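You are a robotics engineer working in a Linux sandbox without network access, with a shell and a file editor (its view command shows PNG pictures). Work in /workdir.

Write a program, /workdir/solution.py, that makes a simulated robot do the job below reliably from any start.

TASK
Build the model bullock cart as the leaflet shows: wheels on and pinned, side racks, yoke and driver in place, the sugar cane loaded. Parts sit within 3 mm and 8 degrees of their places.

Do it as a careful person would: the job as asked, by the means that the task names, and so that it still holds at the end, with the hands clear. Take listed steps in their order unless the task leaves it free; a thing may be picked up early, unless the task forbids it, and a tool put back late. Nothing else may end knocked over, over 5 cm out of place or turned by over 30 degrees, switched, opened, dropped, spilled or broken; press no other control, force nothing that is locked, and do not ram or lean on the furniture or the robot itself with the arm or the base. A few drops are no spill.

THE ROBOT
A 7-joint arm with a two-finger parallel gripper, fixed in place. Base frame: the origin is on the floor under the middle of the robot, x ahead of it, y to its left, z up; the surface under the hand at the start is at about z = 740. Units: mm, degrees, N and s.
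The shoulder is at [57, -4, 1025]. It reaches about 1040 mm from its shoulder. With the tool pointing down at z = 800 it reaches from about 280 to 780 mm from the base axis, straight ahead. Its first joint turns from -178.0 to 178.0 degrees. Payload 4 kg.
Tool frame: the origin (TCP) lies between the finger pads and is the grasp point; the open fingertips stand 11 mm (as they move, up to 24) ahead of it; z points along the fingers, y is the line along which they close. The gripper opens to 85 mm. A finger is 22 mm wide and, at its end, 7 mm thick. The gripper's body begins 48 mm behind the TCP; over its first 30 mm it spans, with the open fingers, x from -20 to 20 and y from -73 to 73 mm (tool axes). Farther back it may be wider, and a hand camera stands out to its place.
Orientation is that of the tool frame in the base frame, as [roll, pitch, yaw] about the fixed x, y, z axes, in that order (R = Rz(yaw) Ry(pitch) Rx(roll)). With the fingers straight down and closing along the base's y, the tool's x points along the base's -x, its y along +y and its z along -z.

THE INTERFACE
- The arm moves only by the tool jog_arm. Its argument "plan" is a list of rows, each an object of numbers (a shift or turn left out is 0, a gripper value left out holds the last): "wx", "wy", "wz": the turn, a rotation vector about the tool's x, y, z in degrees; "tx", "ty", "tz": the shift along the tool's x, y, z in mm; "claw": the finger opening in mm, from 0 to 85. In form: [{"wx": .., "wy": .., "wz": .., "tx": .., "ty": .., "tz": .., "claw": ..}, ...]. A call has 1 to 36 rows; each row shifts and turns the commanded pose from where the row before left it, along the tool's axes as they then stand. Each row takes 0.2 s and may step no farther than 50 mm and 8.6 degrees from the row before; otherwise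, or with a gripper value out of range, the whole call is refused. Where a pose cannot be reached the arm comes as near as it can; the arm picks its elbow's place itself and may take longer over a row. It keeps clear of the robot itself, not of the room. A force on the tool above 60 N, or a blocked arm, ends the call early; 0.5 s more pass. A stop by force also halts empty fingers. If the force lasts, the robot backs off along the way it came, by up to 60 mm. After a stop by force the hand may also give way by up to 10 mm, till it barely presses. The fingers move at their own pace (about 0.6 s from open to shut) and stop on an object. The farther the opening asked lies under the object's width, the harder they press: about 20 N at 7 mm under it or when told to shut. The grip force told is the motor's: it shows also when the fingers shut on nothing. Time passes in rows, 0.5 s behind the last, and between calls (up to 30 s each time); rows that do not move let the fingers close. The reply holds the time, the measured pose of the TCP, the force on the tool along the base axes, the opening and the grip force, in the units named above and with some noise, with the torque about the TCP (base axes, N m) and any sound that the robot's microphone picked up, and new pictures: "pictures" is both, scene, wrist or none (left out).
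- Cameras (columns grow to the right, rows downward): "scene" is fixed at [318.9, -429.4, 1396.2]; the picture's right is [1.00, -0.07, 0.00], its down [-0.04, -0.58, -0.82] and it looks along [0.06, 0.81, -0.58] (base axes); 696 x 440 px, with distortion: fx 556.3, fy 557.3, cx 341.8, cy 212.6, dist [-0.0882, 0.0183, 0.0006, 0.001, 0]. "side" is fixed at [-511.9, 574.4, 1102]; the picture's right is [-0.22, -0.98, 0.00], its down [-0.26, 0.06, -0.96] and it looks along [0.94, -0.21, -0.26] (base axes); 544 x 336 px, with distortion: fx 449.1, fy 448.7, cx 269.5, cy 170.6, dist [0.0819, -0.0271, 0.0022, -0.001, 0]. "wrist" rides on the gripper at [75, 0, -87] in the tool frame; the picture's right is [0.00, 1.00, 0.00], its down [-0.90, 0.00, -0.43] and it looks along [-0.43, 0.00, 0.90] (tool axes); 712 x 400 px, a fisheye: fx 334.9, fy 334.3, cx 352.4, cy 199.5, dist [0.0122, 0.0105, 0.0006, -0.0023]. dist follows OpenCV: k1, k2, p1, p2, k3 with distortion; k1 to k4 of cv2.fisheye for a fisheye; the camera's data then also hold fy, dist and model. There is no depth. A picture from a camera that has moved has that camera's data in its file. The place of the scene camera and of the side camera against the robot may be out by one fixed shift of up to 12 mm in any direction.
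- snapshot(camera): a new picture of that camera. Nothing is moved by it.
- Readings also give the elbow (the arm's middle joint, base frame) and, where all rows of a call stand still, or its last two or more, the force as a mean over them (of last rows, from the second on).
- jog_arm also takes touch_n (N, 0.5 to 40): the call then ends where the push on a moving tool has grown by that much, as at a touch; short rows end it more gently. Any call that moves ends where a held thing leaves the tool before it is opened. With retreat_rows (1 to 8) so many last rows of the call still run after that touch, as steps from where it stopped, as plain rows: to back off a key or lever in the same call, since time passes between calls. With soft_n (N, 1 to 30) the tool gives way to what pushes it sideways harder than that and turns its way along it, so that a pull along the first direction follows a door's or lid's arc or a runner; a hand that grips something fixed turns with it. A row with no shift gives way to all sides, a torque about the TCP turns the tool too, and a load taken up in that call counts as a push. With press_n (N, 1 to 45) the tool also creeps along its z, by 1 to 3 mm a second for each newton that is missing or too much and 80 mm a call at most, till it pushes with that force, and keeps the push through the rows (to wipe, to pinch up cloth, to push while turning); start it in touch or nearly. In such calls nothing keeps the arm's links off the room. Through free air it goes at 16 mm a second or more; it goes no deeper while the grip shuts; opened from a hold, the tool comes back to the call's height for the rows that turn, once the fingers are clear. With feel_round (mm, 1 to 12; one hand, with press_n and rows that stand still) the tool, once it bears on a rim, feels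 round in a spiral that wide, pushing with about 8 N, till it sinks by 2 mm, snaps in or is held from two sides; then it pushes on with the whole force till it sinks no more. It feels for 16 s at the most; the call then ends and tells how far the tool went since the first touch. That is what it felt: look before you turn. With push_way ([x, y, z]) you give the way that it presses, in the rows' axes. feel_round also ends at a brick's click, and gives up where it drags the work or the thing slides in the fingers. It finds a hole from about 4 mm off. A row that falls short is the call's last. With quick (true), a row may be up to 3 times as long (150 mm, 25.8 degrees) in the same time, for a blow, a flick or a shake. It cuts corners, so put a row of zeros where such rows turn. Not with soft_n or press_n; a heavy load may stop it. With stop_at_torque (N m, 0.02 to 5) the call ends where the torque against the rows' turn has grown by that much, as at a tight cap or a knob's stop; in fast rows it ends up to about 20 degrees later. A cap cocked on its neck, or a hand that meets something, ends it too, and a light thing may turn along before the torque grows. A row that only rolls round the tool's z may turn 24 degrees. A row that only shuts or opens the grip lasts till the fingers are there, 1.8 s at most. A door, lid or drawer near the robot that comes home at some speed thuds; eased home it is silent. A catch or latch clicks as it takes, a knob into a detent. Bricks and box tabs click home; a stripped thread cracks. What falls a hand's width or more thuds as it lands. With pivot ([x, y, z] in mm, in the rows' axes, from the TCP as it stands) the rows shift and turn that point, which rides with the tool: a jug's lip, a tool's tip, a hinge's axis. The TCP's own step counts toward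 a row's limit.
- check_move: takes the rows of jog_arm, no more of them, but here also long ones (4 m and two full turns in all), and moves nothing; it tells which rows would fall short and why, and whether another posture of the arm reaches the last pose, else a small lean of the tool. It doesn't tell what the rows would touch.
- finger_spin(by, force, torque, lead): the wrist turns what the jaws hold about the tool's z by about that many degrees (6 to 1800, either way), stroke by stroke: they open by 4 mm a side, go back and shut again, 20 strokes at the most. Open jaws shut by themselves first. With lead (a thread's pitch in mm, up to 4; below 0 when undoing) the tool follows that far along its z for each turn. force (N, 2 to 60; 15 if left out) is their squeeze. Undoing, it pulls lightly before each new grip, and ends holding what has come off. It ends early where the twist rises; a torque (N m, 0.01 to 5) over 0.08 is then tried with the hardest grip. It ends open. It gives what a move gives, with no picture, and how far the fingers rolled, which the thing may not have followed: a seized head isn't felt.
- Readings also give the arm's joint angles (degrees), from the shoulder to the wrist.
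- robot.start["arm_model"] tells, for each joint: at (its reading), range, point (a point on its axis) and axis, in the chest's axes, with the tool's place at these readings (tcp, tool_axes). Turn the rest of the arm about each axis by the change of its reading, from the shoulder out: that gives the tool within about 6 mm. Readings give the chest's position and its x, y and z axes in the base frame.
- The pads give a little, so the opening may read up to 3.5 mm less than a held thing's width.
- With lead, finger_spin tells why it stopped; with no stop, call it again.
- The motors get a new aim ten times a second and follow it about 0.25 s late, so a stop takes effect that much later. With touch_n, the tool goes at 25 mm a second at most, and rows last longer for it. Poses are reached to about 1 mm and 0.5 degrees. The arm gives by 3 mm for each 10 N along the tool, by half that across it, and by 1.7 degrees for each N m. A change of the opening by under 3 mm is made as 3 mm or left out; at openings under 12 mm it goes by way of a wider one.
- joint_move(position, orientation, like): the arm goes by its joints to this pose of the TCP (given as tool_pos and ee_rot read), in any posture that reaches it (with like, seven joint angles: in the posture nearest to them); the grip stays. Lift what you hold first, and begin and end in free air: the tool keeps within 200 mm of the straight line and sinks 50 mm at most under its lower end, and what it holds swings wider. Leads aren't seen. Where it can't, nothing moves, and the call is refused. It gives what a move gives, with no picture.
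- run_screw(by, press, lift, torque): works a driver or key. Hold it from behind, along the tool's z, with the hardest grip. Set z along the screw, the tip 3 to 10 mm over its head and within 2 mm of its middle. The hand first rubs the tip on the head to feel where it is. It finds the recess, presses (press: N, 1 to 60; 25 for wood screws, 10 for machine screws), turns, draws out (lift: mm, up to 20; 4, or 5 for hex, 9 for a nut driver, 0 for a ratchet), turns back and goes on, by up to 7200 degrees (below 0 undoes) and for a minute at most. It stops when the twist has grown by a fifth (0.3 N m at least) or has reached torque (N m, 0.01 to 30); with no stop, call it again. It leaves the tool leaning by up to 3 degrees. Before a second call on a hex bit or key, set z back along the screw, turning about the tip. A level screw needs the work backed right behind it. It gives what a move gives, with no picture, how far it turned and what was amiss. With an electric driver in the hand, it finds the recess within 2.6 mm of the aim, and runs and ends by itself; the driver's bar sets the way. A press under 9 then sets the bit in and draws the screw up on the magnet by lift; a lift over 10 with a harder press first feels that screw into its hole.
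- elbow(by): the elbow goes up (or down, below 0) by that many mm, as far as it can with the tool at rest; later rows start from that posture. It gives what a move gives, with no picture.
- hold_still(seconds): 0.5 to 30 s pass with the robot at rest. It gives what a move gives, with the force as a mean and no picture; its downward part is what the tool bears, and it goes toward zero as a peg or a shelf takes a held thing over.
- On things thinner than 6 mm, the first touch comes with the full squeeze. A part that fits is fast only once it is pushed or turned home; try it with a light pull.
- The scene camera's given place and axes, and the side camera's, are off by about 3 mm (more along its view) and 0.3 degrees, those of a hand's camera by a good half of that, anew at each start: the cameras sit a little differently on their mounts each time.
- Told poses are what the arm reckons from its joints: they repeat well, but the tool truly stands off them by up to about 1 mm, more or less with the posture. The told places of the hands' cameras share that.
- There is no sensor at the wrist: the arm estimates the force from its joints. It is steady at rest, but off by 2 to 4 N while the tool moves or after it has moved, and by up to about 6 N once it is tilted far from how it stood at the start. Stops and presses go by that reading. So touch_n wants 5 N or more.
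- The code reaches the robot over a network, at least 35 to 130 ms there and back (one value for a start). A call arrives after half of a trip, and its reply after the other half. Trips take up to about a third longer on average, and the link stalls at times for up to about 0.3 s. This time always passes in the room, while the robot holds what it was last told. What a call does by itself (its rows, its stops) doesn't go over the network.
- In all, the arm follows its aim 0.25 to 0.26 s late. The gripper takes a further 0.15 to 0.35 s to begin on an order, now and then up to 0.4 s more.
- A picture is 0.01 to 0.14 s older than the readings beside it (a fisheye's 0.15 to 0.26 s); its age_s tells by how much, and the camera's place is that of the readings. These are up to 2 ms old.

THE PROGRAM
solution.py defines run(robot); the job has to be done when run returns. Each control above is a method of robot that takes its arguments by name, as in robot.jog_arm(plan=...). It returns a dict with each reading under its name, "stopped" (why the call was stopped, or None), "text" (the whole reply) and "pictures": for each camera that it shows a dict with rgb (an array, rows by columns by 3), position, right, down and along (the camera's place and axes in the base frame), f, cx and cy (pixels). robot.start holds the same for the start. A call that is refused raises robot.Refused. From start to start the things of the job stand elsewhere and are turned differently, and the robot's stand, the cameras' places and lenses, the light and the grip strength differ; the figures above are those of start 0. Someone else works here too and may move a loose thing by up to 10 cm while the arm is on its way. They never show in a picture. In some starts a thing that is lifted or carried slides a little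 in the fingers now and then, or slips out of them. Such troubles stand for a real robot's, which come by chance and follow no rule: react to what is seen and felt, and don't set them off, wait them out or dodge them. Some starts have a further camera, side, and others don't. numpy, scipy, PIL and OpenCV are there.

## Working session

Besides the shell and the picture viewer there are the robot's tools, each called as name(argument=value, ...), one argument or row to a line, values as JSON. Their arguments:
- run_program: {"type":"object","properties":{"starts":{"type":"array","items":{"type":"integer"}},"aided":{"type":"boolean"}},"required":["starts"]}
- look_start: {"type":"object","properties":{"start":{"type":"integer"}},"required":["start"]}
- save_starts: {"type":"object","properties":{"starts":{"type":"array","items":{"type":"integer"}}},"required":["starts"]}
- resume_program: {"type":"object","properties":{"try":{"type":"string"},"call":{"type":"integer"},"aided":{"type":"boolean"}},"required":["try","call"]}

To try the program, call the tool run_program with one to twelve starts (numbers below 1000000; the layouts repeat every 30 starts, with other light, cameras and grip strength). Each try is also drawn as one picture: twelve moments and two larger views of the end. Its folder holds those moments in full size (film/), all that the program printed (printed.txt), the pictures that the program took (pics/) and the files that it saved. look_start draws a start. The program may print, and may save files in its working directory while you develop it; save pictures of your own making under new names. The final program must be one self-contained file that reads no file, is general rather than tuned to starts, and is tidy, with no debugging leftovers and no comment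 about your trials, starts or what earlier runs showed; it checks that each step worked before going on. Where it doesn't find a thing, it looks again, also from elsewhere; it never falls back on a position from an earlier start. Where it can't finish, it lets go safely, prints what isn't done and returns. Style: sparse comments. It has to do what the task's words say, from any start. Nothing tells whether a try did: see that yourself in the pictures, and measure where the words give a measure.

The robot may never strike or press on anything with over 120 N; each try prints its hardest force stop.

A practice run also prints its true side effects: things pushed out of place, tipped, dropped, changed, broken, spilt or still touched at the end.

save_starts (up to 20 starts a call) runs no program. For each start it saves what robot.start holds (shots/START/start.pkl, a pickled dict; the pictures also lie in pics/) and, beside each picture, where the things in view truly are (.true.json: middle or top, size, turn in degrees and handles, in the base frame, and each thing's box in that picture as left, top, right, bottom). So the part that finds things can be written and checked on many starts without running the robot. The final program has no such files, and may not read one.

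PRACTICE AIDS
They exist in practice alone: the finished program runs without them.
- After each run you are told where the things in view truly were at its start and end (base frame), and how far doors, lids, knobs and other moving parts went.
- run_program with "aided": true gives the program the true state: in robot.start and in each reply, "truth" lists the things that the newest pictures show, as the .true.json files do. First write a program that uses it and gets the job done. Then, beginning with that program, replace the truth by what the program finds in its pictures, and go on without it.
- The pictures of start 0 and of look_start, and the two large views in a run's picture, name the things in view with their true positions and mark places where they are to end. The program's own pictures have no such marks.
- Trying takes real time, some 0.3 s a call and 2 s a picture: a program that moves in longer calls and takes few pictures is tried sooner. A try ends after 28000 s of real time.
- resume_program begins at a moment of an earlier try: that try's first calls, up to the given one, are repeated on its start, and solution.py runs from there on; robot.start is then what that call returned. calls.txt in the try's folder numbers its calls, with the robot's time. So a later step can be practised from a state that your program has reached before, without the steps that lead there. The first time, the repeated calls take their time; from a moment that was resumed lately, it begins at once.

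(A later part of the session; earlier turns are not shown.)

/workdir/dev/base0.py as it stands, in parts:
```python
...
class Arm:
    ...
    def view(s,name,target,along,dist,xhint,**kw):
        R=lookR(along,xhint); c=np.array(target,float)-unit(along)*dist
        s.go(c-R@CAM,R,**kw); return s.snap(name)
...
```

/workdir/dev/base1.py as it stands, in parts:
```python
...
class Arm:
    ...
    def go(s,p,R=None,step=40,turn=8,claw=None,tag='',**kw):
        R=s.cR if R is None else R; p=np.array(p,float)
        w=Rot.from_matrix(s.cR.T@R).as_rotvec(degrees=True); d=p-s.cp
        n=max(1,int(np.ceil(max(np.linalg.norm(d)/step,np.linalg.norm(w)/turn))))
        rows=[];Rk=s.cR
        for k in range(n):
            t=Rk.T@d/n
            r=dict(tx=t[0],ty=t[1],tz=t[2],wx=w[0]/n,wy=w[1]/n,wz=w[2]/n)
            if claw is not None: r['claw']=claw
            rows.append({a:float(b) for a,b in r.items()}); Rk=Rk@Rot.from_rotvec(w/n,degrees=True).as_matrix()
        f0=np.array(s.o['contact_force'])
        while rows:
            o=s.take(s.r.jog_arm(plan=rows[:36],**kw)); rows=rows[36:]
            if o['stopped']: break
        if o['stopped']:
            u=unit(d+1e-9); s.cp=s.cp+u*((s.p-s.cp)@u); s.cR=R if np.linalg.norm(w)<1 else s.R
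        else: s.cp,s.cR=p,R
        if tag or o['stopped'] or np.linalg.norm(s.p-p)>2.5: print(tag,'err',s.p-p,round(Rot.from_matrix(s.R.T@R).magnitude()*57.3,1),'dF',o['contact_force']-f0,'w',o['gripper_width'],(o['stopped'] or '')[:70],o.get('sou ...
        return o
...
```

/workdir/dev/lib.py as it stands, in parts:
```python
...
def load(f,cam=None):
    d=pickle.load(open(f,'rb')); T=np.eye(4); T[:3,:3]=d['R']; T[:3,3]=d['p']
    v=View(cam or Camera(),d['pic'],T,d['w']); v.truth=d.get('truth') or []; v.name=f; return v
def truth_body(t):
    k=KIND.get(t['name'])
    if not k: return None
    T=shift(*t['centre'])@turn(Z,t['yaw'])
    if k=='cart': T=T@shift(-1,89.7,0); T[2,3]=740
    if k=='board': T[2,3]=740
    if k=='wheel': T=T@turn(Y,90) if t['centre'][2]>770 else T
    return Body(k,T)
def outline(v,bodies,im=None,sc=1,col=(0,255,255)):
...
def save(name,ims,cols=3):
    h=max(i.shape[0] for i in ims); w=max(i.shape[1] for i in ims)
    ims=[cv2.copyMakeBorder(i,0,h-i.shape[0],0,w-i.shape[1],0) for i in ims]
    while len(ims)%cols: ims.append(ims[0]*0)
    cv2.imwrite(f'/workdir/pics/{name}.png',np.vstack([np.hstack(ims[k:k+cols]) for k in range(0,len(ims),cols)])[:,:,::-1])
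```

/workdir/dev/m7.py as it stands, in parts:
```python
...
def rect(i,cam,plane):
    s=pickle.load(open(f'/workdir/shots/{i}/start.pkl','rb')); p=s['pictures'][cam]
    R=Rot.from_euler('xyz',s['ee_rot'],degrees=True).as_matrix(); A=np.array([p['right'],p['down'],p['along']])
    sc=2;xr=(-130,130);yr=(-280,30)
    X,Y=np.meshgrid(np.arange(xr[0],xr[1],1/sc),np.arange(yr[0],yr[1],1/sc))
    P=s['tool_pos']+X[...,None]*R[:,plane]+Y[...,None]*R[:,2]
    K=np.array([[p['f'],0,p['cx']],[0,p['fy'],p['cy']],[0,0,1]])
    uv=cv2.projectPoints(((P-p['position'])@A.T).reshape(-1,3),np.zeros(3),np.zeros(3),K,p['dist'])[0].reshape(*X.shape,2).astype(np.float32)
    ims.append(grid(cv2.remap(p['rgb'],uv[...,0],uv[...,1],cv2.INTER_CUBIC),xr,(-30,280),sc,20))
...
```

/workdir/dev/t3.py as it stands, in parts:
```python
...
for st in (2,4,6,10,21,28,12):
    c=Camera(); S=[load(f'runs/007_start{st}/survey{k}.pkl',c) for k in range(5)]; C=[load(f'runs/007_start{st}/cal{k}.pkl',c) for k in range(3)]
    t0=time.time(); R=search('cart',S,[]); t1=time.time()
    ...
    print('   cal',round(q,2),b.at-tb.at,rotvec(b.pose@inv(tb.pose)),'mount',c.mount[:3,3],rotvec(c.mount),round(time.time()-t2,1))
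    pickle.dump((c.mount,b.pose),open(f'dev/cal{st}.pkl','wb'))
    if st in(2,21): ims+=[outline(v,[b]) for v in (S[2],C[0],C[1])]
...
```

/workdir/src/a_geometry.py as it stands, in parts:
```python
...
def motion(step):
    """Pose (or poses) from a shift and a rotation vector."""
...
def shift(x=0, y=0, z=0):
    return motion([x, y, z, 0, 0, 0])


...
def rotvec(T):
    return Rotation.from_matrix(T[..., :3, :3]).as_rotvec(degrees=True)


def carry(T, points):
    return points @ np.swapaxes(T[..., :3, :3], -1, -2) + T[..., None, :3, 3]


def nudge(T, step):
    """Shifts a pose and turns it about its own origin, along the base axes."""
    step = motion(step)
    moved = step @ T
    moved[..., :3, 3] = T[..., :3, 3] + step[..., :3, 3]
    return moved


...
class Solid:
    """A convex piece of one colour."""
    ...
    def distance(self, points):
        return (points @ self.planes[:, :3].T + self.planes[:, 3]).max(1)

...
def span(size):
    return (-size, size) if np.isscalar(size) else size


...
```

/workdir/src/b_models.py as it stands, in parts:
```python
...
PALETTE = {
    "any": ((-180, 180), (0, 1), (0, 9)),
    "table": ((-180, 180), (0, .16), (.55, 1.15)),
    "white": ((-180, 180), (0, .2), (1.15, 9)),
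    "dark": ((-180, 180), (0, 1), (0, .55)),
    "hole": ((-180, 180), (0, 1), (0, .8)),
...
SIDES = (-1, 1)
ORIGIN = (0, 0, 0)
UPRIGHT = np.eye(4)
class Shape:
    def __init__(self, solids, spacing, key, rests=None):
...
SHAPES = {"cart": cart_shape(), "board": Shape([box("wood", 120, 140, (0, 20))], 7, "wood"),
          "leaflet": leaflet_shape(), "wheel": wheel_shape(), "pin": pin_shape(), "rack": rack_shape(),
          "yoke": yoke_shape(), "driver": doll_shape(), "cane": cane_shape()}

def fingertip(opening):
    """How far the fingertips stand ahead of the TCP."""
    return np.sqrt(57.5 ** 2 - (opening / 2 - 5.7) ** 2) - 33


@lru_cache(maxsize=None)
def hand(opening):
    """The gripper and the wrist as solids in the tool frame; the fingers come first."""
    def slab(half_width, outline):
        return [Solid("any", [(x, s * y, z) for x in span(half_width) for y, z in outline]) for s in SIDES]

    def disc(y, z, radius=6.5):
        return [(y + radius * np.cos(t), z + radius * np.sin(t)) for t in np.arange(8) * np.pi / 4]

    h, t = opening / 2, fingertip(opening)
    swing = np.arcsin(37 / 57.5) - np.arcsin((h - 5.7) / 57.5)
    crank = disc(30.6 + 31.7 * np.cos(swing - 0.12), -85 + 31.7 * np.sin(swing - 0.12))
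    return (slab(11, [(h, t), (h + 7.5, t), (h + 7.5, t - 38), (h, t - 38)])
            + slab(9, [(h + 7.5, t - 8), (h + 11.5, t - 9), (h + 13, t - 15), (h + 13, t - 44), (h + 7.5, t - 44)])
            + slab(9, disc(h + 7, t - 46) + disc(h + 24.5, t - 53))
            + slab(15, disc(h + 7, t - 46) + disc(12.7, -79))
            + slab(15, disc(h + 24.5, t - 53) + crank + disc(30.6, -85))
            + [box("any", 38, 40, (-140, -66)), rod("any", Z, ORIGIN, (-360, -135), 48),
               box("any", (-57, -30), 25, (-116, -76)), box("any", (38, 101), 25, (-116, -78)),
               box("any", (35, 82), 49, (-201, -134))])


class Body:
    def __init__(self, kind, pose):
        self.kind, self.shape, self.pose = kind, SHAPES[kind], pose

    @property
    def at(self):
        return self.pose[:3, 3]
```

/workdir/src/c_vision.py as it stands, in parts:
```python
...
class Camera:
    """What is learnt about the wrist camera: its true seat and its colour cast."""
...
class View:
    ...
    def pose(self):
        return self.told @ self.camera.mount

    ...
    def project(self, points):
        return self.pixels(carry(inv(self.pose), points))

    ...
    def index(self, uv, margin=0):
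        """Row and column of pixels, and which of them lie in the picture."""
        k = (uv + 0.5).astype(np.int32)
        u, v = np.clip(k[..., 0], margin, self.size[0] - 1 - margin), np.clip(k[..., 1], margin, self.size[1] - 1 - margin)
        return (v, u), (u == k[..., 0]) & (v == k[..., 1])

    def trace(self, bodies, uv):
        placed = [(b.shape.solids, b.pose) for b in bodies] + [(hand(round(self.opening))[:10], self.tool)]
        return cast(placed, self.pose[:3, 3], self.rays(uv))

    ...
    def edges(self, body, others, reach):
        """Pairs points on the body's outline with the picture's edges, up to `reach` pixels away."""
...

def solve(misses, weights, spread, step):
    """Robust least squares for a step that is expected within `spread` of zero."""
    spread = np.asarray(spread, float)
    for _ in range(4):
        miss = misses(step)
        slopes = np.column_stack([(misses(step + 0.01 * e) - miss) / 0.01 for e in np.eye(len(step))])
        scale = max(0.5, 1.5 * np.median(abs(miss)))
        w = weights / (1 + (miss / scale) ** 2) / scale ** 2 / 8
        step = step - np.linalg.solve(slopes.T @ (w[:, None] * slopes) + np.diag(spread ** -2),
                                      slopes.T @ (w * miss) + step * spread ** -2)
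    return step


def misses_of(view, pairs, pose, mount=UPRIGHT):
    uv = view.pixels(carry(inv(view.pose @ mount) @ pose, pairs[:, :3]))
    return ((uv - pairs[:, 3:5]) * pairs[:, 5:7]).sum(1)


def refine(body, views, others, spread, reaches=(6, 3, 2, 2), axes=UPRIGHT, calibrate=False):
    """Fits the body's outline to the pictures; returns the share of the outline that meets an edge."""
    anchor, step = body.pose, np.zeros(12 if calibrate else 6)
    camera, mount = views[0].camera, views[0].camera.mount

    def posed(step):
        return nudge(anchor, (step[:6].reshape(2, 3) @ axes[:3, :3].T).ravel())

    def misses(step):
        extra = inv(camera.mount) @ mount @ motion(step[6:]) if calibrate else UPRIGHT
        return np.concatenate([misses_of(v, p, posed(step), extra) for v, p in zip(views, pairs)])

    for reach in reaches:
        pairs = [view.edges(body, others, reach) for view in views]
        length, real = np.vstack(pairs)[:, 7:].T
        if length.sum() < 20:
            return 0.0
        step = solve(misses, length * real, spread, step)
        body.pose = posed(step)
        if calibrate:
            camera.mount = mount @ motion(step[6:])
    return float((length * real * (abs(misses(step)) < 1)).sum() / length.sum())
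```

View /workdir/pics/m.png

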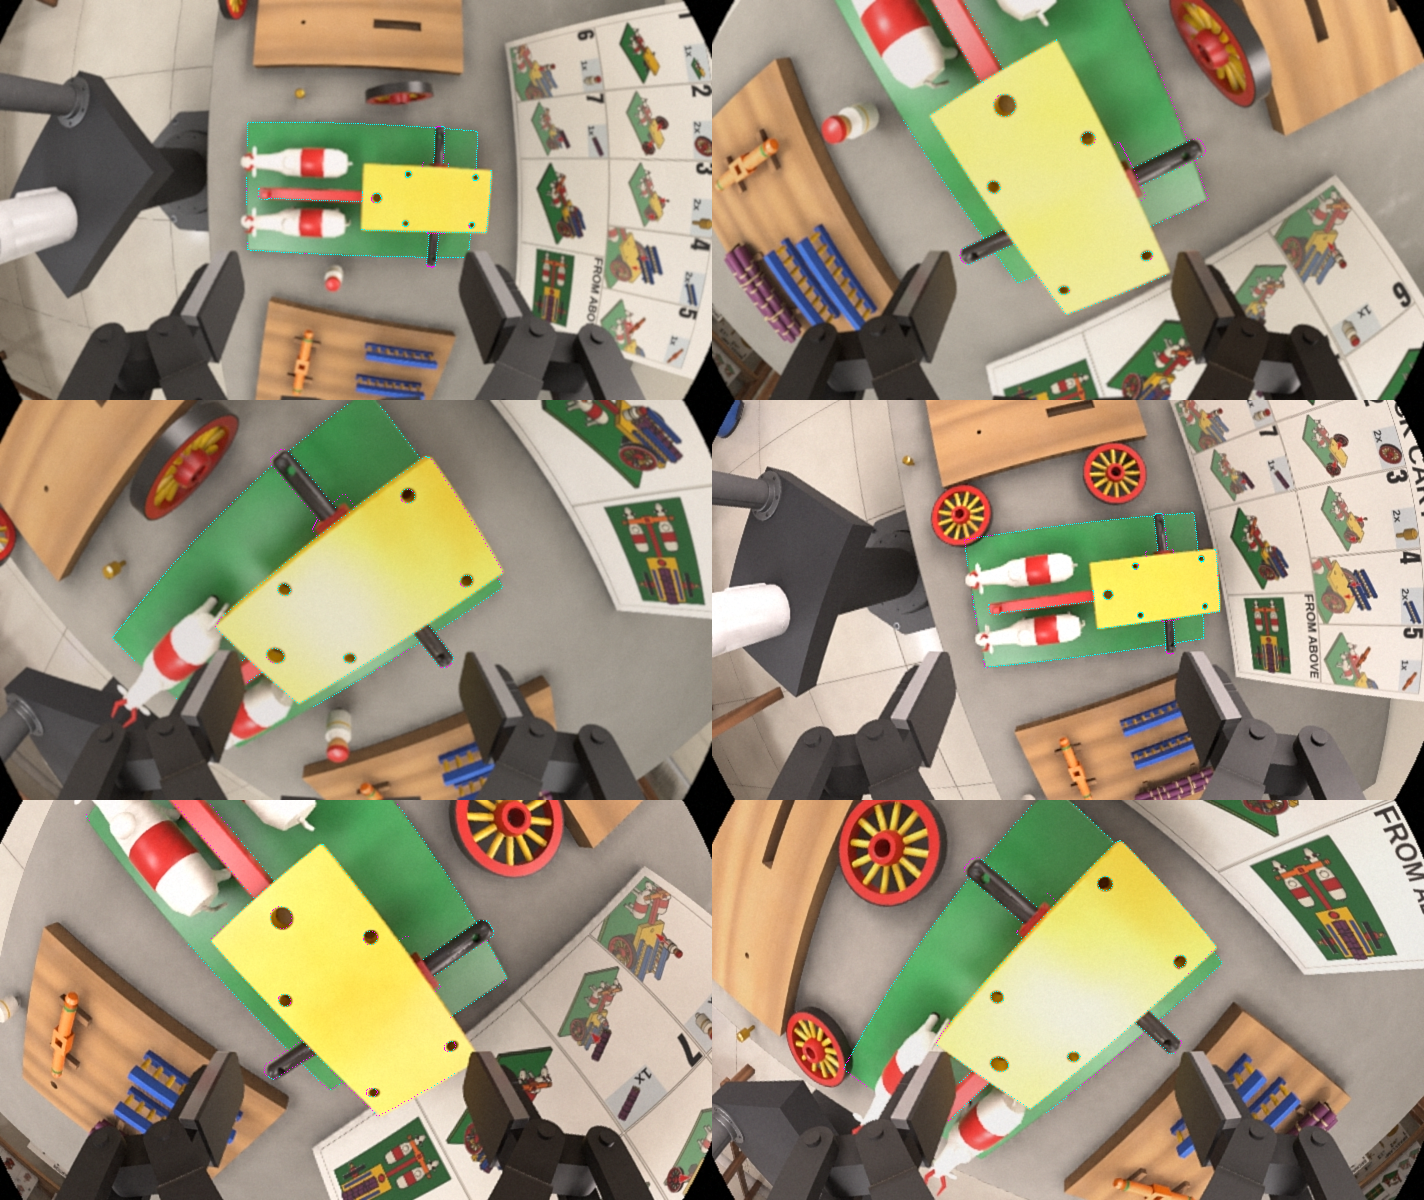

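```bash
cd /workdir && python - <<'E'
s=open('src/b_models.py').read()
a=s.index("def fingertip")
b=s.index("class Body")
s=s[:a]+'''def fingertip(opening):
    """How far the fingertips stand ahead of the TCP."""
    return np.sqrt(57.5 ** 2 - (opening / 2 - 5.7) ** 2) - 33


def slabs(colour, half_width, outline):
    return [Solid(colour, [(x, s * y, z) for x in span(half_width) for y, z in outline]) for s in SIDES]


@lru_cache(maxsize=None)
def fingers(opening):
    """The fingers as the camera sees them, in the tool frame; the pads come first."""
    def disc(y, z):
        return [(y + 6.5 * np.cos(a), z + 6.5 * np.sin(a)) for a in np.arange(8) * np.pi / 4]

    h, t = opening / 2, fingertip(opening)
    swing = 0.58 - np.arcsin((h - 5.7) / 57.5)
    crank = disc(30.6 + 31.7 * np.cos(swing), -85 + 31.7 * np.sin(swing))
    return (slabs("dark", 11, [(h + y, t - z) for y in (0, 1.3) for z in (4, 41)])
            + slabs("table", 11, [(h + y, t - z) for y in (1.3, 6.5) for z in (4, 41)])
            + slabs("any", 9, [(h + 6.5, t - 8), (h + 11.5, t - 9), (h + 13, t - 15), (h + 13, t - 44), (h, t - 44)])
            + slabs("any", 9, disc(h + 7, t - 46) + disc(h + 24.5, t - 53))
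            + slabs("any", 15, disc(h + 7, t - 46) + disc(12.7, -79))
            + slabs("any", 15, disc(h + 24.5, t - 53) + crank + disc(30.6, -85)))


@lru_cache(maxsize=None)
def hand(opening):
    """All of the gripper and the wrist that could touch something."""
    h, t = opening / 2, fingertip(opening)
    return (slabs("any", 11, [(h + y, t - z) for y in (0, 7.5) for z in (0, 41)]) + fingers(opening)[4:]
            + [box("any", 38, 40, (-140, -66)), rod("any", Z, ORIGIN, (-360, -135), 48),
               box("any", (-57, -30), 25, (-116, -76)), box("any", (38, 101), 25, (-116, -78)),
               box("any", (35, 82), 49, (-201, -134))])


'''+s[b:]
s=s.replace('''    def __init__(self, kind, pose):
        self.kind, self.shape, self.pose = kind, SHAPES[kind], pose''','''    def __init__(self, kind, pose, shape=None):
        self.kind, self.pose, self.shape = kind, pose, shape or SHAPES[kind]''')
open('src/b_models.py','w').write(s)
s=open('src/c_vision.py').read()
s=s.replace("(hand(round(self.opening))[:10], self.tool)","(fingers(round(self.opening, 1)), self.tool)")
a=s.index("def misses_of")
s=s[:a]+'''def misses_of(view, pairs, pose):
    return ((view.project(carry(pose, pairs[:, :3])) - pairs[:, 3:5]) * pairs[:, 5:7]).sum(1)


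def refine(body, views, others, spread, reaches=(6, 3, 2, 2), axes=UPRIGHT):
    """Fits the body's outline to the pictures; returns the share of the outline that meets an edge."""
    anchor, step = body.pose, np.zeros(6)

    def posed(step):
        return nudge(anchor, (step.reshape(2, 3) @ axes[:3, :3].T).ravel())

    def misses(step):
        return np.concatenate([misses_of(v, p, posed(step)) for v, p in zip(views, pairs)])

    for reach in reaches:
        pairs = [view.edges(body, others, reach) for view in views]
        length, real = np.vstack(pairs)[:, 7:].T
        if length.sum() < 20:
            return 0.0
        step = solve(misses, length * real, spread, step)
        body.pose = posed(step)
    return float((length * real * (abs(misses(step)) < 1)).sum() / length.sum())


def calibrate(camera, views):
    """Finds how the camera truly sits from where the finger pads appear."""
    def misses(step):
        camera.mount = motion(step)
        return np.concatenate([misses_of(v, p, v.tool) for v, p in zip(views, pairs)])

    step = np.zeros(6)
    pads = Shape(fingers(round(views[0].opening, 1))[:4], 2, "dark")
    for reach in (10, 6, 3, 2, 2):
        pairs = [view.edges(Body("pads", view.tool, pads), [], reach) for view in views]
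        step = solve(misses, np.vstack(pairs)[:, 7:].prod(1) / len(views), [1.2] * 3 + [0.2] * 3, step)
        camera.mount = motion(step)


'''
open('src/c_vision.py','w').write(s)
E
cat >> dev/lib.py <<'E'
def from_start(s,cam=None):
    T=shift(*s['tool_pos']); T[:3,:3]=Rotation.from_euler('xyz',s['ee_rot'],degrees=True).as_matrix()
    return View(cam or Camera(),s['pictures']['wrist'],T,s['gripper_width'])
def dims(groups,spread,prior=1.0,show=True):
    """groups: list of (body, views, others); fits the bounds of every solid and one pose per group"""
    shape=groups[0][0].shape; S=shape.solids; lo=np.array([s.corners.min(0) for s in S]); hi=np.array([s.corners.max(0) for s in S])
    n=6*len(S); N=n+6*len(groups); Js=[];ms=[];ws=[]
    for g,(b,views,others) in enumerate(groups):
        for v in views:
            p=v.edges(b,others,3)
            if not len(p): continue
            k=np.argmin([abs(s.distance(p[:,:3]))+(9 if s.colour==0 else 0) for s in S],axis=0); f=(p[:,:3]-lo[k])/(hi[k]-lo[k])
            m=misses_of(v,p,b.pose); J=np.zeros((len(p),N),np.float32)
            for a in range(3):
                q=p.copy(); q[:,a]+=.01; d=(misses_of(v,q,b.pose)-m)/.01
                J[np.arange(len(p)),6*k+2*a]=d*(1-f[:,a]); J[np.arange(len(p)),6*k+2*a+1]=d*f[:,a]
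            for a in range(6): J[:,n+6*g+a]=(misses_of(v,p,b.pose@motion(.01*np.eye(6)[a]))-m)/.01
            Js.append(J);ms.append(m);ws.append(p[:,7]*p[:,8])
    J=np.vstack(Js);m=np.concatenate(ms);w0=np.concatenate(ws); x=np.zeros(N); P=np.r_[np.full(n,prior),np.tile(spread,len(groups))]**-2.
    for it in range(8):
        r=m+J@x; w=w0/(1+(r/max(.4,1.5-it*.3))**2)/.25/8; H=J.T@(w[:,None]*J).astype(np.float32)+np.diag(P); x=-np.linalg.solve(H,J.T@(w*m))
    print('median miss',np.median(abs(m)).round(3),'->',np.median(abs(m+J@x)).round(3))
    info=np.diag(H)
    for i,s in enumerate(S):
        if s.colour==0: continue
        o=np.c_[lo[i],hi[i]].ravel()
        print('%-7s'%list(PALETTE)[s.colour],' '.join(('%7.2f(%+.1f)'%(o[j]+x[6*i+j],x[6*i+j]) if info[6*i+j]>8 else '%7.1f(  ? )'%o[j]) for j in range(6)))
    return x[n:].reshape(-1,6)
E
cat > dev/t4.py <<'E'
exec(open('/workdir/dev/lib.py').read())
G=[];M=[];ims=[]
for i in range(30):
    v=from_start(pickle.load(open(f'shots/{i}/start.pkl','rb'))); calibrate(v.camera,[v]); m=v.camera.mount; M.append(np.r_[m[:3,3],rotvec(m)])
    if not G: pads=Shape(fingers(round(v.opening,1))[:4],2,'dark')
    b=Body('pads',v.tool,pads); G.append((b,[v],[]))
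    if i<6: ims.append(outline(v,[b],sc=3)[3*235:3*380,3*170:3*260])
M=np.array(M); print(M.mean(0),M.std(0))
dims(G,[1,1,1,.2,.2,.2]); save('m',ims,6)
E
python dev/t4.py
```

```text
[ 0.23  1.68 -2.57 -0.12  0.06  0.  ] [1.32 1.15 1.3  0.05 0.08 0.09]
median miss 0.27 -> 0.112
dark     -10.60(+0.4)   10.88(-0.1)  -44.05(-0.1)  -42.38(+0.3)  -29.59(+0.4)    7.22(+0.2)
dark     -10.08(+0.9)   10.31(-0.7)   42.07(-0.6)   44.39(+0.4)  -29.17(+0.8)    6.58(-0.5)
table     -11.0(  ? )   10.88(-0.1)  -49.18(-0.0)   -43.9(  ? )   -29.9(  ? )     7.1(  ? )
table     -11.0(  ? )   10.76(-0.2)    43.9(  ? )   49.22(+0.1)   -29.9(  ? )     7.1(  ? )
```

View /workdir/pics/m.png

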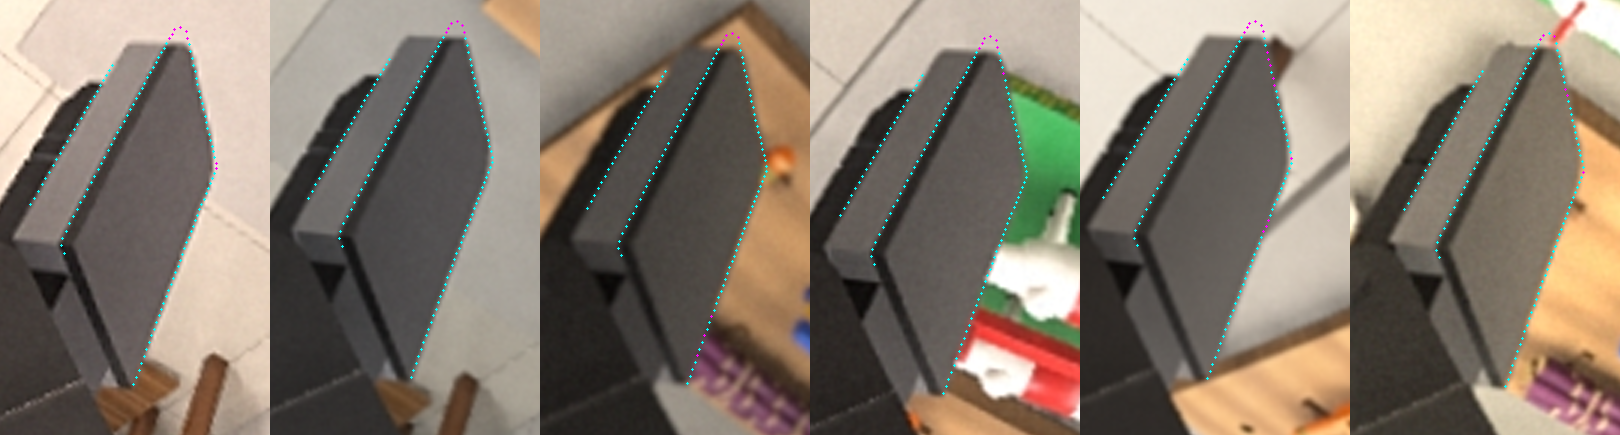

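```bash
cd /workdir && cat > dev/t4.py <<'E'
exec(open('/workdir/dev/lib.py').read())
from scipy.optimize import least_squares
Vs=[from_start(pickle.load(open(f'shots/{i}/start.pkl','rb'))) for i in range(30)]
print(sorted({v.opening for v in Vs}))
old=fingers; g=np.array([-11,11,0,1.3,6.5,7.])
def mk(g,o):
    h,t=o/2,fingertip(o)
    return slabs('dark',tuple(g[:2]),[(h+y,t-z) for y in g[2:4] for z in (g[5],41)])+slabs('hole',tuple(g[:2]),[(h+y,t-z) for y in g[3:5] for z in (g[5],41)])+old(o)[4:]
for it in range(4):
    fingers=lru_cache(None)(lambda o:mk(g,o)); P=[];M=[]
    for v in Vs:
        calibrate(v.camera,[v]); b=Body('pads',v.tool,Shape(fingers(round(v.opening,1))[:4],2,'dark')); P.append(v.edges(b,[],2)); M.append(np.r_[v.camera.mount[:3,3],rotvec(v.camera.mount)])
    M=np.array(M); print(g,M.mean(0),M.std(0))
    def res(x):
        r=[]
        for k,(v,p) in enumerate(zip(Vs,P)):
            q=p.copy(); h,t=v.opening/2,fingertip(v.opening)
            q[:,0]=np.interp(p[:,0],g[:2],x[:2]); q[:,1]=np.sign(p[:,1])*(h+np.interp(abs(p[:,1])-h,g[2:5],x[2:5])); q[:,2]=t-np.interp(t-p[:,2],[g[5],41],[x[5],41])
            v.camera.mount=motion(x[6+6*k:12+6*k]); m=misses_of(v,q,v.tool); r+=[np.tanh(m/.6)*np.sqrt(p[:,7]*p[:,8])*.6/.5/2.8,x[6+6*k:12+6*k]/([1.2]*3+[.2]*3)]
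        return np.concatenate(r+[[(x[1]-x[0]-22)*3]])
    x=least_squares(res,np.r_[g,M.ravel()],max_nfev=6).x; g=x[:6]
print(g)
fingers=lru_cache(None)(lambda o:mk(g,o)); ims=[]
for v in Vs[:6]:
    calibrate(v.camera,[v]); ims.append(outline(v,[Body('pads',v.tool,Shape(fingers(round(v.opening,1))[:4],2,'dark'))],sc=3)[3*235:3*380,3*170:3*260])
save('m',ims,6)
for st in (2,4,6,10,21,28):
    c=Camera(); S=[load(f'runs/007_start{st}/survey{k}.pkl',c) for k in range(5)]; calibrate(c,S); m=pickle.load(open(f'dev/cal{st}.pkl','rb'))[0]
    print(st,c.mount[:3,3],rotvec(c.mount),'cart-based',m[:3,3],rotvec(m),'at tcp',(inv(c.mount)@inv(S[0].told)@S[0].tool)[:3,3]-(inv(m)@inv(S[0].told)@S[0].tool)[:3,3])
E
python dev/t4.py
```

```text
[85.0, 85.1, 85.2, 85.3]
[-11.   11.    0.    1.3   6.5   7. ] [ 0.14  1.64 -1.74 -0.07  0.05 -0.02] [1.13 1.18 1.32 0.06 0.06 0.09]
[-6.48 14.3  -1.87 -0.36  4.54  8.46] [ 0.13  0.5  -1.06 -0.02  0.06 -0.04] [1.12 1.17 1.7  0.07 0.06 0.11]
[-5.06 15.4  -2.58 -1.11  3.7   9.09] [ 0.14  0.23 -0.47  0.    0.06 -0.03] [1.12 1.16 1.59 0.07 0.07 0.1 ]
[-4.64 15.75 -2.79 -1.35  3.43  9.29] [ 0.19  0.14 -0.45  0.01  0.06 -0.03] [1.21 1.05 1.68 0.06 0.07 0.11]
[-4.28 15.92 -3.   -1.52  3.24  9.35]
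2 [ 0.62 -1.01 -1.88] [ 0.05  0.01 -0.08] cart-based [ 1.19 -2.48 -1.41] [-0.2  -0.18 -0.11] at tcp [ 0.19 -0.97  0.33]
4 [ 2.33 -0.04 -0.65] [ 0.02  0.07 -0.14] cart-based [ 2.23 -0.27  0.32] [-0.03 -0.03 -0.21] at tcp [-0.25 -0.15  0.95]
6 [-0.98 -0.74  0.92] [ 0.06 -0.03  0.07] cart-based [-2.02  0.75  0.08] [-0.12  0.16 -0.12] at tcp [-0.57  1.83 -0.94]
10 [ 1.41 -0.48  0.49] [ 0.03  0.04 -0.09] cart-based [ 0.24 -0.58  1.21] [-0.08  0.16 -0.24] at tcp [-0.86  0.1   0.66]
21 [-1.17 -0.72 -0.05] [ 0.05 -0.    0.05] cart-based [-0.05 -1.79 -1.3 ] [-0.17  0.17 -0.04] at tcp [ 1.51 -0.62 -1.37]
28 [ 1.22 -1.24  0.19] [ 0.07  0.1  -0.11] cart-based [ 0.29 -0.89 -0.7 ] [-0.04  0.21 -0.17] at tcp [-0.68  0.56 -0.94]
```

View /workdir/pics/m.png

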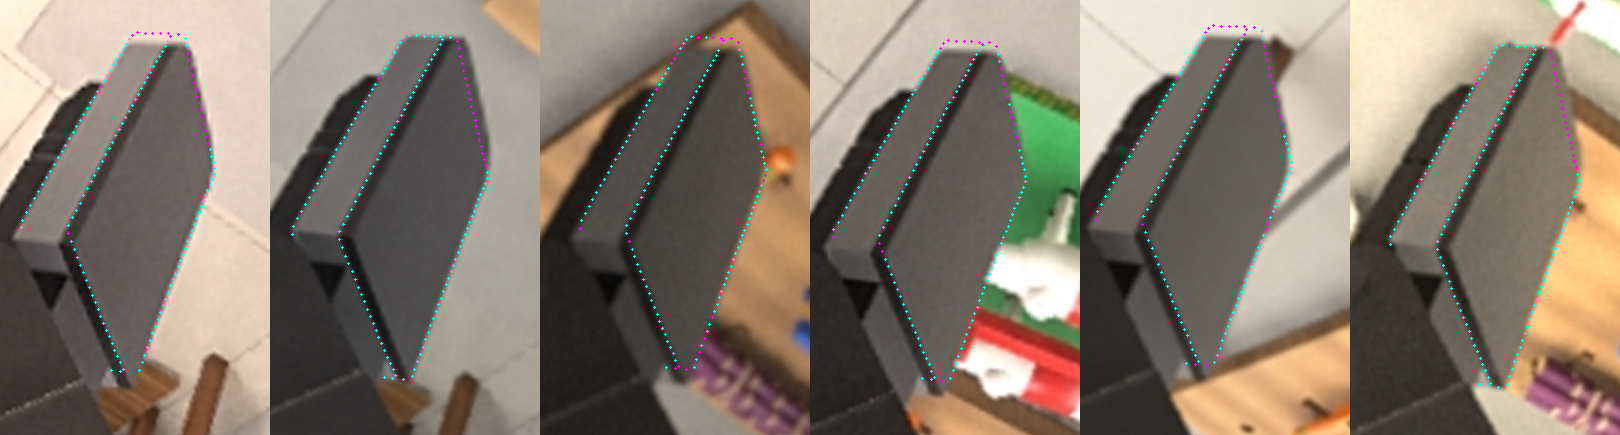

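```bash
cd /workdir && python - <<'E'
s=open('src/c_vision.py').read()
s=s.replace("def solve(misses, weights, spread, step):","def solve(misses, weights, spread, step, reach):").replace("scale = max(0.5, 1.5 * np.median(abs(miss)))","scale = max(reach ** 2 / 20, 0.5, 1.5 * np.median(abs(miss)))")
s=s.replace("spread, step)\n        body","spread, step, reach)\n        body").replace("[0.2] * 3, step)","[0.2] * 3, step, reach)").replace("(10, 6, 3, 2, 2)","(10, 8, 5, 3, 2)")
open('src/c_vision.py','w').write(s)
E
cat > dev/t4.py <<'E'
exec(open('/workdir/dev/lib.py').read())
from scipy.optimize import least_squares
Vs=[from_start(pickle.load(open(f'shots/{i}/start.pkl','rb'))) for i in range(30)]
old=fingers; g=np.array([-9,11,0,1.5,1.3,6.5,4.5,37.])   # x0,x1,y tip,y root,rubber,backing,z tip,z root
def mk(g,o):
    h,t=o/2,fingertip(o)
    f=lambda c,ys:slabs(c,tuple(g[:2]),[(h+y+e,t-z) for y in ys for e,z in ((g[2],g[6]),(g[3],g[7]))])
    return f('dark',(0,g[4]))+f('hole',(g[4],g[5]))+old(o)[4:]
for it in range(5):
    fingers=lru_cache(None)(lambda o:mk(g,o)); P=[];M=[]
    for v in Vs:
        v.camera.mount=np.eye(4); calibrate(v.camera,[v]); b=Body('pads',v.tool,Shape(fingers(round(v.opening,1))[:4],2,'dark')); P.append(v.edges(b,[],3)); M.append(np.r_[v.camera.mount[:3,3],rotvec(v.camera.mount)])
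    M=np.array(M); print(g,M.mean(0),M.std(0),np.mean([np.mean(abs(misses_of(v,p,v.tool))<1) for v,p in zip(Vs,P)]))
    def res(x):
        r=[]
        for k,(v,p) in enumerate(zip(Vs,P)):
            q=p.copy(); h,t=v.opening/2,fingertip(v.opening); f=(t-p[:,2]-g[6])/(g[7]-g[6])
            q[:,0]=np.interp(p[:,0],g[:2],x[:2]); q[:,1]=np.sign(p[:,1])*(h+x[2]+f*(x[3]-x[2])+np.interp(abs(p[:,1])-h-g[2]-f*(g[3]-g[2]),[0,*g[4:6]],[0,*x[4:6]])); q[:,2]=t-x[6]-f*(x[7]-x[6])
            v.camera.mount=motion(x[8+6*k:14+6*k]); m=misses_of(v,q,v.tool); r+=[np.tanh(m/1.5)*np.sqrt(p[:,7]*p[:,8])*1.5/.5/2.8,x[8+6*k:14+6*k]/([1.2]*3+[.2]*3)]
        return np.concatenate(r+[[(x[1]-11)*30]])
    x=least_squares(res,np.r_[g,M.ravel()],max_nfev=8).x; g=x[:8]
print(g)
fingers=lru_cache(None)(lambda o:mk(g,o)); ims=[]
for v in Vs[:6]:
    calibrate(v.camera,[v]); ims.append(outline(v,[Body('pads',v.tool,Shape(fingers(round(v.opening,1))[:4],2,'dark'))],sc=3)[3*235:3*380,3*170:3*260])
save('m',ims,6)
for st in (2,4,6,10,21,28):
    c=Camera(); S=[load(f'runs/007_start{st}/survey{k}.pkl',c) for k in range(5)]; calibrate(c,S); m=pickle.load(open(f'dev/cal{st}.pkl','rb'))[0]
    print(st,c.mount[:3,3],rotvec(c.mount),'cart-based',m[:3,3],rotvec(m),'at tcp',(inv(c.mount)@inv(S[0].told)@S[0].tool)[:3,3]-(inv(m)@inv(S[0].told)@S[0].tool)[:3,3])
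E
python dev/t4.py
```

```text
[-9.  11.   0.   1.5  1.3  6.5  4.5 37. ] [ 0.28  0.49 -1.89 -0.11  0.02 -0.  ] [0.87 1.13 1.74 0.06 0.05 0.04] 0.4072745336115854
[-8.08 11.   -0.88 -0.7   2.89  8.05  3.15 35.88] [ 0.23 -0.27 -1.14 -0.14  0.06 -0.02] [1.41 1.21 1.83 0.07 0.07 0.1 ] 0.9195872498825073
[-7.96 11.   -1.24 -1.28  2.99  8.14  2.78 36.33] [ 0.23 -0.04  0.17 -0.    0.06 -0.01] [1.42 1.2  1.82 0.07 0.08 0.1 ] 0.9361212808206514
[-8.09 11.   -1.16 -1.22  2.95  8.09  2.63 36.82] [ 0.21  0.06  0.05  0.05  0.07 -0.01] [1.41 1.22 1.84 0.07 0.08 0.1 ] 0.9422195678635599
[-8.09 11.   -1.16 -1.22  2.94  8.09  2.62 36.91] [ 0.22  0.08  0.03  0.06  0.07 -0.01] [1.41 1.21 1.83 0.08 0.08 0.1 ] 0.9421117426772238
[-8.09 11.   -1.16 -1.22  2.94  8.09  2.63 36.93]
2 [ 0.67 -1.14 -1.4 ] [ 0.04  0.04 -0.03] cart-based [ 1.19 -2.48 -1.41] [-0.2  -0.18 -0.11] at tcp [ 0.13 -0.85 -0.15]
4 [ 2.43 -0.47  0.96] [ 0.06  0.06 -0.15] cart-based [ 2.23 -0.27  0.32] [-0.03 -0.03 -0.21] at tcp [-0.34  0.36 -0.69]
6 [-1.13 -0.68  1.77] [ 0.06 -0.06  0.01] cart-based [-2.02  0.75  0.08] [-0.12  0.16 -0.12] at tcp [-0.4   1.77 -1.79]
10 [ 1.48 -0.87  1.96] [ 0.07  0.05 -0.07] cart-based [ 0.24 -0.58  1.21] [-0.08  0.16 -0.24] at tcp [-0.94  0.56 -0.83]
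21 [-1.2  -1.14  1.34] [ 0.08 -0.    0.03] cart-based [-0.05 -1.79 -1.3 ] [-0.17  0.17 -0.04] at tcp [ 1.53 -0.16 -2.78]
28 [ 1.28 -1.71  1.7 ] [ 0.12  0.1  -0.09] cart-based [ 0.29 -0.89 -0.7 ] [-0.04  0.21 -0.17] at tcp [-0.73  1.12 -2.48]
```

View /workdir/pics/m.png

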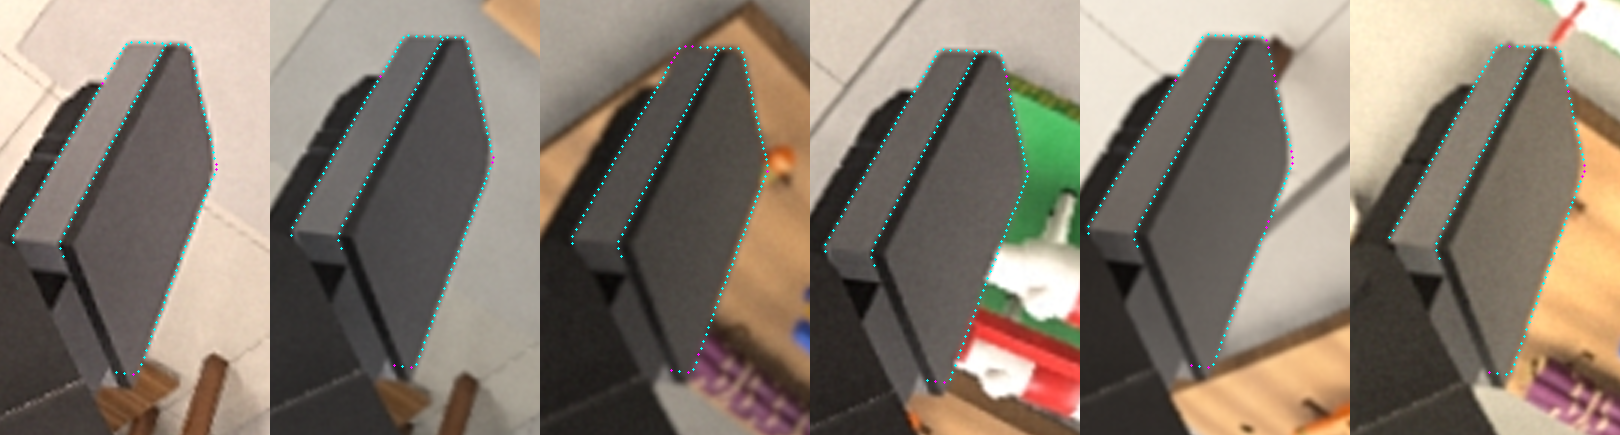

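```bash
cd /workdir && python - <<'E'
s=open('src/b_models.py').read()
a=s.index('    return (slabs("dark", 11'); b=s.index('            + slabs("any", 9, [(h + 6.5')
s=s[:a]+'''    return (slabs("dark", (-10.6, 9.1), [(h + y, t - z) for y in (0, 3.05) for z in (0, 35.3)])
            + slabs("hole", (-10.6, 9.1), [(h + y, t - z) for y in (3.05, 8.35) for z in (0, 35.3)])
'''+s[b:].replace("[(h + 6.5, t - 8), (h + 11.5, t - 9), (h + 13, t - 15), (h + 13, t - 44), (h, t - 44)]","[(h + 8, t - 7), (h + 13, t - 7), (h + 15, t - 14), (h + 15, t - 44), (h + 3, t - 44)]").replace("for y in (0, 7.5) for z in (0, 41)","for y in (0, 8) for z in (0, 41)")
open('src/b_models.py','w').write(s)
s=open('src/c_vision.py').read().replace("[1.2] * 3 + [0.2] * 3","[1.3, 1.3, 1.8, 0.2, 0.2, 0.2]"); open('src/c_vision.py','w').write(s)
E
cat >> dev/lib.py <<'E'
def start_views(st):
    c=Camera(); S=[load(f'/workdir/runs/007_start{st}/survey{k}.pkl',c) for k in range(5)]; calibrate(c,S); return c,S
def near_groups(st,c):
    G={}
    for f in sorted(glob.glob(f'/workdir/runs/007_start{st}/near_*.pkl')): G.setdefault(f.split('near_')[1].rsplit('_',1)[0],[]).append(load(f,c))
    return G
def tilt_modes(t,b):
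    return [b.pose] if t['tilt']<5 or b.kind in('cart','board') else None
E
cat > dev/t5.py <<'E'
exec(open('/workdir/dev/lib.py').read())
M=[]
for i in range(30):
    v=from_start(pickle.load(open(f'shots/{i}/start.pkl','rb'))); calibrate(v.camera,[v]); m=v.camera.mount; M.append(np.r_[m[:3,3],rotvec(m)])
print(np.mean(M,0),np.std(M,0))
G=[]
for st in (2,4,6,10,21,28,12):
    c,S=start_views(st); print(st,np.array(c.tints).round(2).tolist())
    for k in range(3):
        v=load(f'runs/007_start{st}/cal{k}.pkl',c); T=[t for t in v.truth if t['name'].startswith('model')]
        b=truth_body(T[0]); q=refine(b,[v],[],[9,9,3,.5,.5,5],(10,6,3,2,2)); G.append((b,[v],[])); print('  ',round(q,2),b.at-truth_body(T[0]).at,rotvec(b.pose@inv(truth_body(T[0]).pose)),end='')
    print()
c=Camera(); S=[load(f'runs/004_start0/cart{k}.pkl',c) for k in range(9)]; calibrate(c,S)
for v in S:
    T=[t for t in v.truth if t['name'].startswith('model')]
    b=truth_body(T[0]); q=refine(b,[v],[],[9,9,3,.5,.5,5],(10,6,3,2,2)); G.append((b,[v],[]))
dims(G,[3,3,3,1,1,1])
E
python dev/t5.py
```

```text
[ 0.15  0.18 -0.07  0.02  0.07 -0.02] [1.37 1.3  2.05 0.07 0.07 0.11]
2 [[1.059999942779541, 1.0099999904632568, 0.9300000071525574], [1.059999942779541, 1.0099999904632568, 0.9300000071525574], [1.059999942779541, 1.0099999904632568, 0.9300000071525574], [1.0700000524520874, 1.0099999904632568, 0.9300000071525574], [1.0700000524520874, 1.0099999904632568, 0.9300000071525574]]
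   0.88 [ 0.61  0.03 -1.57] [ 0.43 -0.01 -0.06]   0.91 [ 0.44 -0.04 -0.18] [ 0.16 -0.05 -0.08]   0.9 [-0.74 -0.71 -0.54] [-0.05 -0.08 -0.06]
4 [[1.059999942779541, 1.0, 0.9300000071525574], [1.059999942779541, 1.0, 0.9300000071525574], [1.059999942779541, 1.0099999904632568, 0.9300000071525574], [1.059999942779541, 1.0099999904632568, 0.9300000071525574], [1.0700000524520874, 1.0099999904632568, 0.9300000071525574]]
   0.93 [ 1.27 -1.12 -1.19] [ 0.36  0.05 -0.01]   0.91 [ 2.3  -1.37  0.66] [ 0.05  0.06 -0.61]   0.87 [ 1.38 -2.    0.23] [ 0.12  0.03 -0.59]
6 [[1.159999966621399, 1.0, 0.8399999737739563], [1.159999966621399, 1.0, 0.8399999737739563], [1.159999966621399, 1.0, 0.8399999737739563], [1.159999966621399, 1.0, 0.8399999737739563], [1.159999966621399, 1.0, 0.8399999737739563]]
   0.91 [ 0.02 -1.05 -0.2 ] [ 0.09  0.16 -0.4 ]   0.92 [ 2.01  0.47 -0.44] [ 0.41  0.02 -0.38]   0.86 [ 2.63 -0.33  0.03] [ 0.45  0.11 -0.36]
10 [[1.100000023841858, 1.0099999904632568, 0.8899999856948853], [1.100000023841858, 1.0, 0.8899999856948853], [1.100000023841858, 1.0, 0.8999999761581421], [1.100000023841858, 1.0, 0.8999999761581421], [1.100000023841858, 1.0, 0.8999999761581421]]
   0.84 [ 0.21 -0.45 -1.1 ] [-0.09  0.33 -0.06]   0.9 [1.75 0.02 0.  ] [ 0.34  0.1  -0.21]   0.9 [ 1.4  -2.71 -0.06] [-0.26 -0.08 -0.35]
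21 [[1.0700000524520874, 1.0, 0.9300000071525574], [1.0700000524520874, 1.0, 0.9300000071525574], [1.0700000524520874, 1.0, 0.9300000071525574], [1.0800000429153442, 1.0, 0.9300000071525574], [1.0800000429153442, 1.0, 0.9300000071525574]]
   0.96 [ 2.74  0.56 -1.18] [-0.16  0.34  0.46]   0.9 [-0.13  1.31 -0.78] [ 0.32  0.29 -0.28]   0.87 [ 1.56  4.14 -1.21] [ 0.42  0.34 -0.41]
28 [[1.0399999618530273, 1.0099999904632568, 0.949999988079071], [1.0499999523162842, 1.0099999904632568, 0.9399999976158142], [1.0499999523162842, 1.0099999904632568, 0.9399999976158142], [1.0399999618530273, 1.0099999904632568, 0.9399999976158142], [1.0499999523162842, 1.0099999904632568, 0.9399999976158142]]
   0.93 [ 1.64 -1.04 -0.95] [ 0.07  0.23 -0.54]   0.92 [ 2.31 -1.03 -0.27] [ 0.21  0.05 -0.52]   0.83 [ 1.36 -2.05 -0.84] [ 0.24  0.23 -0.51]
12 [[1.0399999618530273, 1.0, 0.9700000286102295], [1.0399999618530273, 0.9900000095367432, 0.9599999785423279], [1.0399999618530273, 0.9900000095367432, 0.9599999785423279], [1.0399999618530273, 1.0, 0.9599999785423279], [1.0399999618530273, 1.0, 0.9599999785423279]]
   0.79 [-1.32  0.38 -1.12] [ 0.24  0.22 -0.  ]   0.93 [ 0.69 -1.   -0.31] [ 0.29  0.05 -0.03]   0.91 [ 0.55 -2.59  0.34] [ 0.06  0.24 -0.15]Traceback (most recent call last):
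  File "/workdir/dev/t5.py", line 13, in <module>
    c=Camera(); S=[load(f'runs/004_start0/cart{k}.pkl',c) for k in range(9)]; calibrate(c,S)
                   ~~~~^^^^^^^^^^^^^^^^^^^^^^^^^^^^^^^^^^
  File "<string>", line 6, in load
FileNotFoundError: [Errno 2] No such file or directory: 'runs/004_start0/cart2.pkl'
```

```bash
cd /workdir && ls runs/004_start0 | tr '\n' ' ' && sed -i "s#S=\[load(f'runs/004_start0/cart{k}.pkl',c) for k in range(9)\]#S=[load(f,c) for f in sorted(glob.glob('runs/004_start0/cart*.pkl'))]#; s#; print(st,np.array(c.tints).round(2).tolist())##; s#; print('  ',round(q,2).*##; /^    print()/d" dev/t5.py && python dev/t5.py
```

```text
calls.txt cart0.pkl cart1.pkl cart3.pkl cart4.pkl cart5.pkl cart6.pkl cart7.pkl cart8.pkl film film.png leaf0.pkl leaf1.pkl leaf2.pkl leaf3.pkl leaf4.pkl leaf5.pkl part00.pkl part01.pkl part02.pkl part10.pkl part11.pkl part12.pkl part20.pkl part21.pkl part22.pkl part30.pkl part31.pkl part32.pkl pics pin0.pkl pin1.pkl printed.txt solution.py wheel0.pkl wheel1.pkl wheel2.pkl wheel3.pkl [ 0.15  0.18 -0.07  0.02  0.07 -0.02] [1.37 1.3  2.05 0.07 0.07 0.11]
median miss 0.339 -> 0.172
green    -88.12(-0.1)   87.56(-0.4) -245.50(-0.5)   64.99(-0.0)    4.65(+4.6)   11.38(-0.6)
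yellow   -37.16(-0.2)   37.24(+0.2)  -90.29(-0.3)   60.42(+0.4)   63.97(-1.0)   77.89(-0.1)
red      -41.02(+1.0)   41.07(-0.9)   -9.45(+0.5)    9.60(-0.4)    12.0(  ? )   64.23(-1.8)
red       -5.89(-0.4)    6.18(+0.7) -210.59(-0.6)   -90.0(  ? )   65.06(+2.6)   73.49(-0.0)
red       -3.44(+0.6)    3.79(-0.2) -202.39(-0.4) -195.00(-1.0)    73.5(  ? )   91.12(-0.9)
hole      -5.43(+0.1)    5.70(+0.2)  -79.80(+0.2)  -68.66(+0.3)   77.87(-0.0)   77.72(-0.4)
dark     -84.83(+1.2)   84.90(-1.1)   -5.61(+0.3)    5.87(-0.0)   49.66(-0.4)   61.60(-0.3)
hole     -31.59(-0.1)  -24.45(+0.0)  -43.60(-0.1)  -36.51(-0.0)   77.88(-0.0)   77.67(-0.4)
hole     -31.62(-0.1)  -24.53(-0.0)   36.86(+0.4)   43.88(+0.4)   77.83(-0.1)   77.85(-0.3)
hole      24.68(+0.2)   31.75(+0.3)  -43.53(-0.0)  -36.54(-0.0)   77.74(-0.2)   77.70(-0.4)
hole      24.62(+0.1)   31.72(+0.2)   36.85(+0.4)   43.89(+0.4)   77.71(-0.2)   77.76(-0.3)
```

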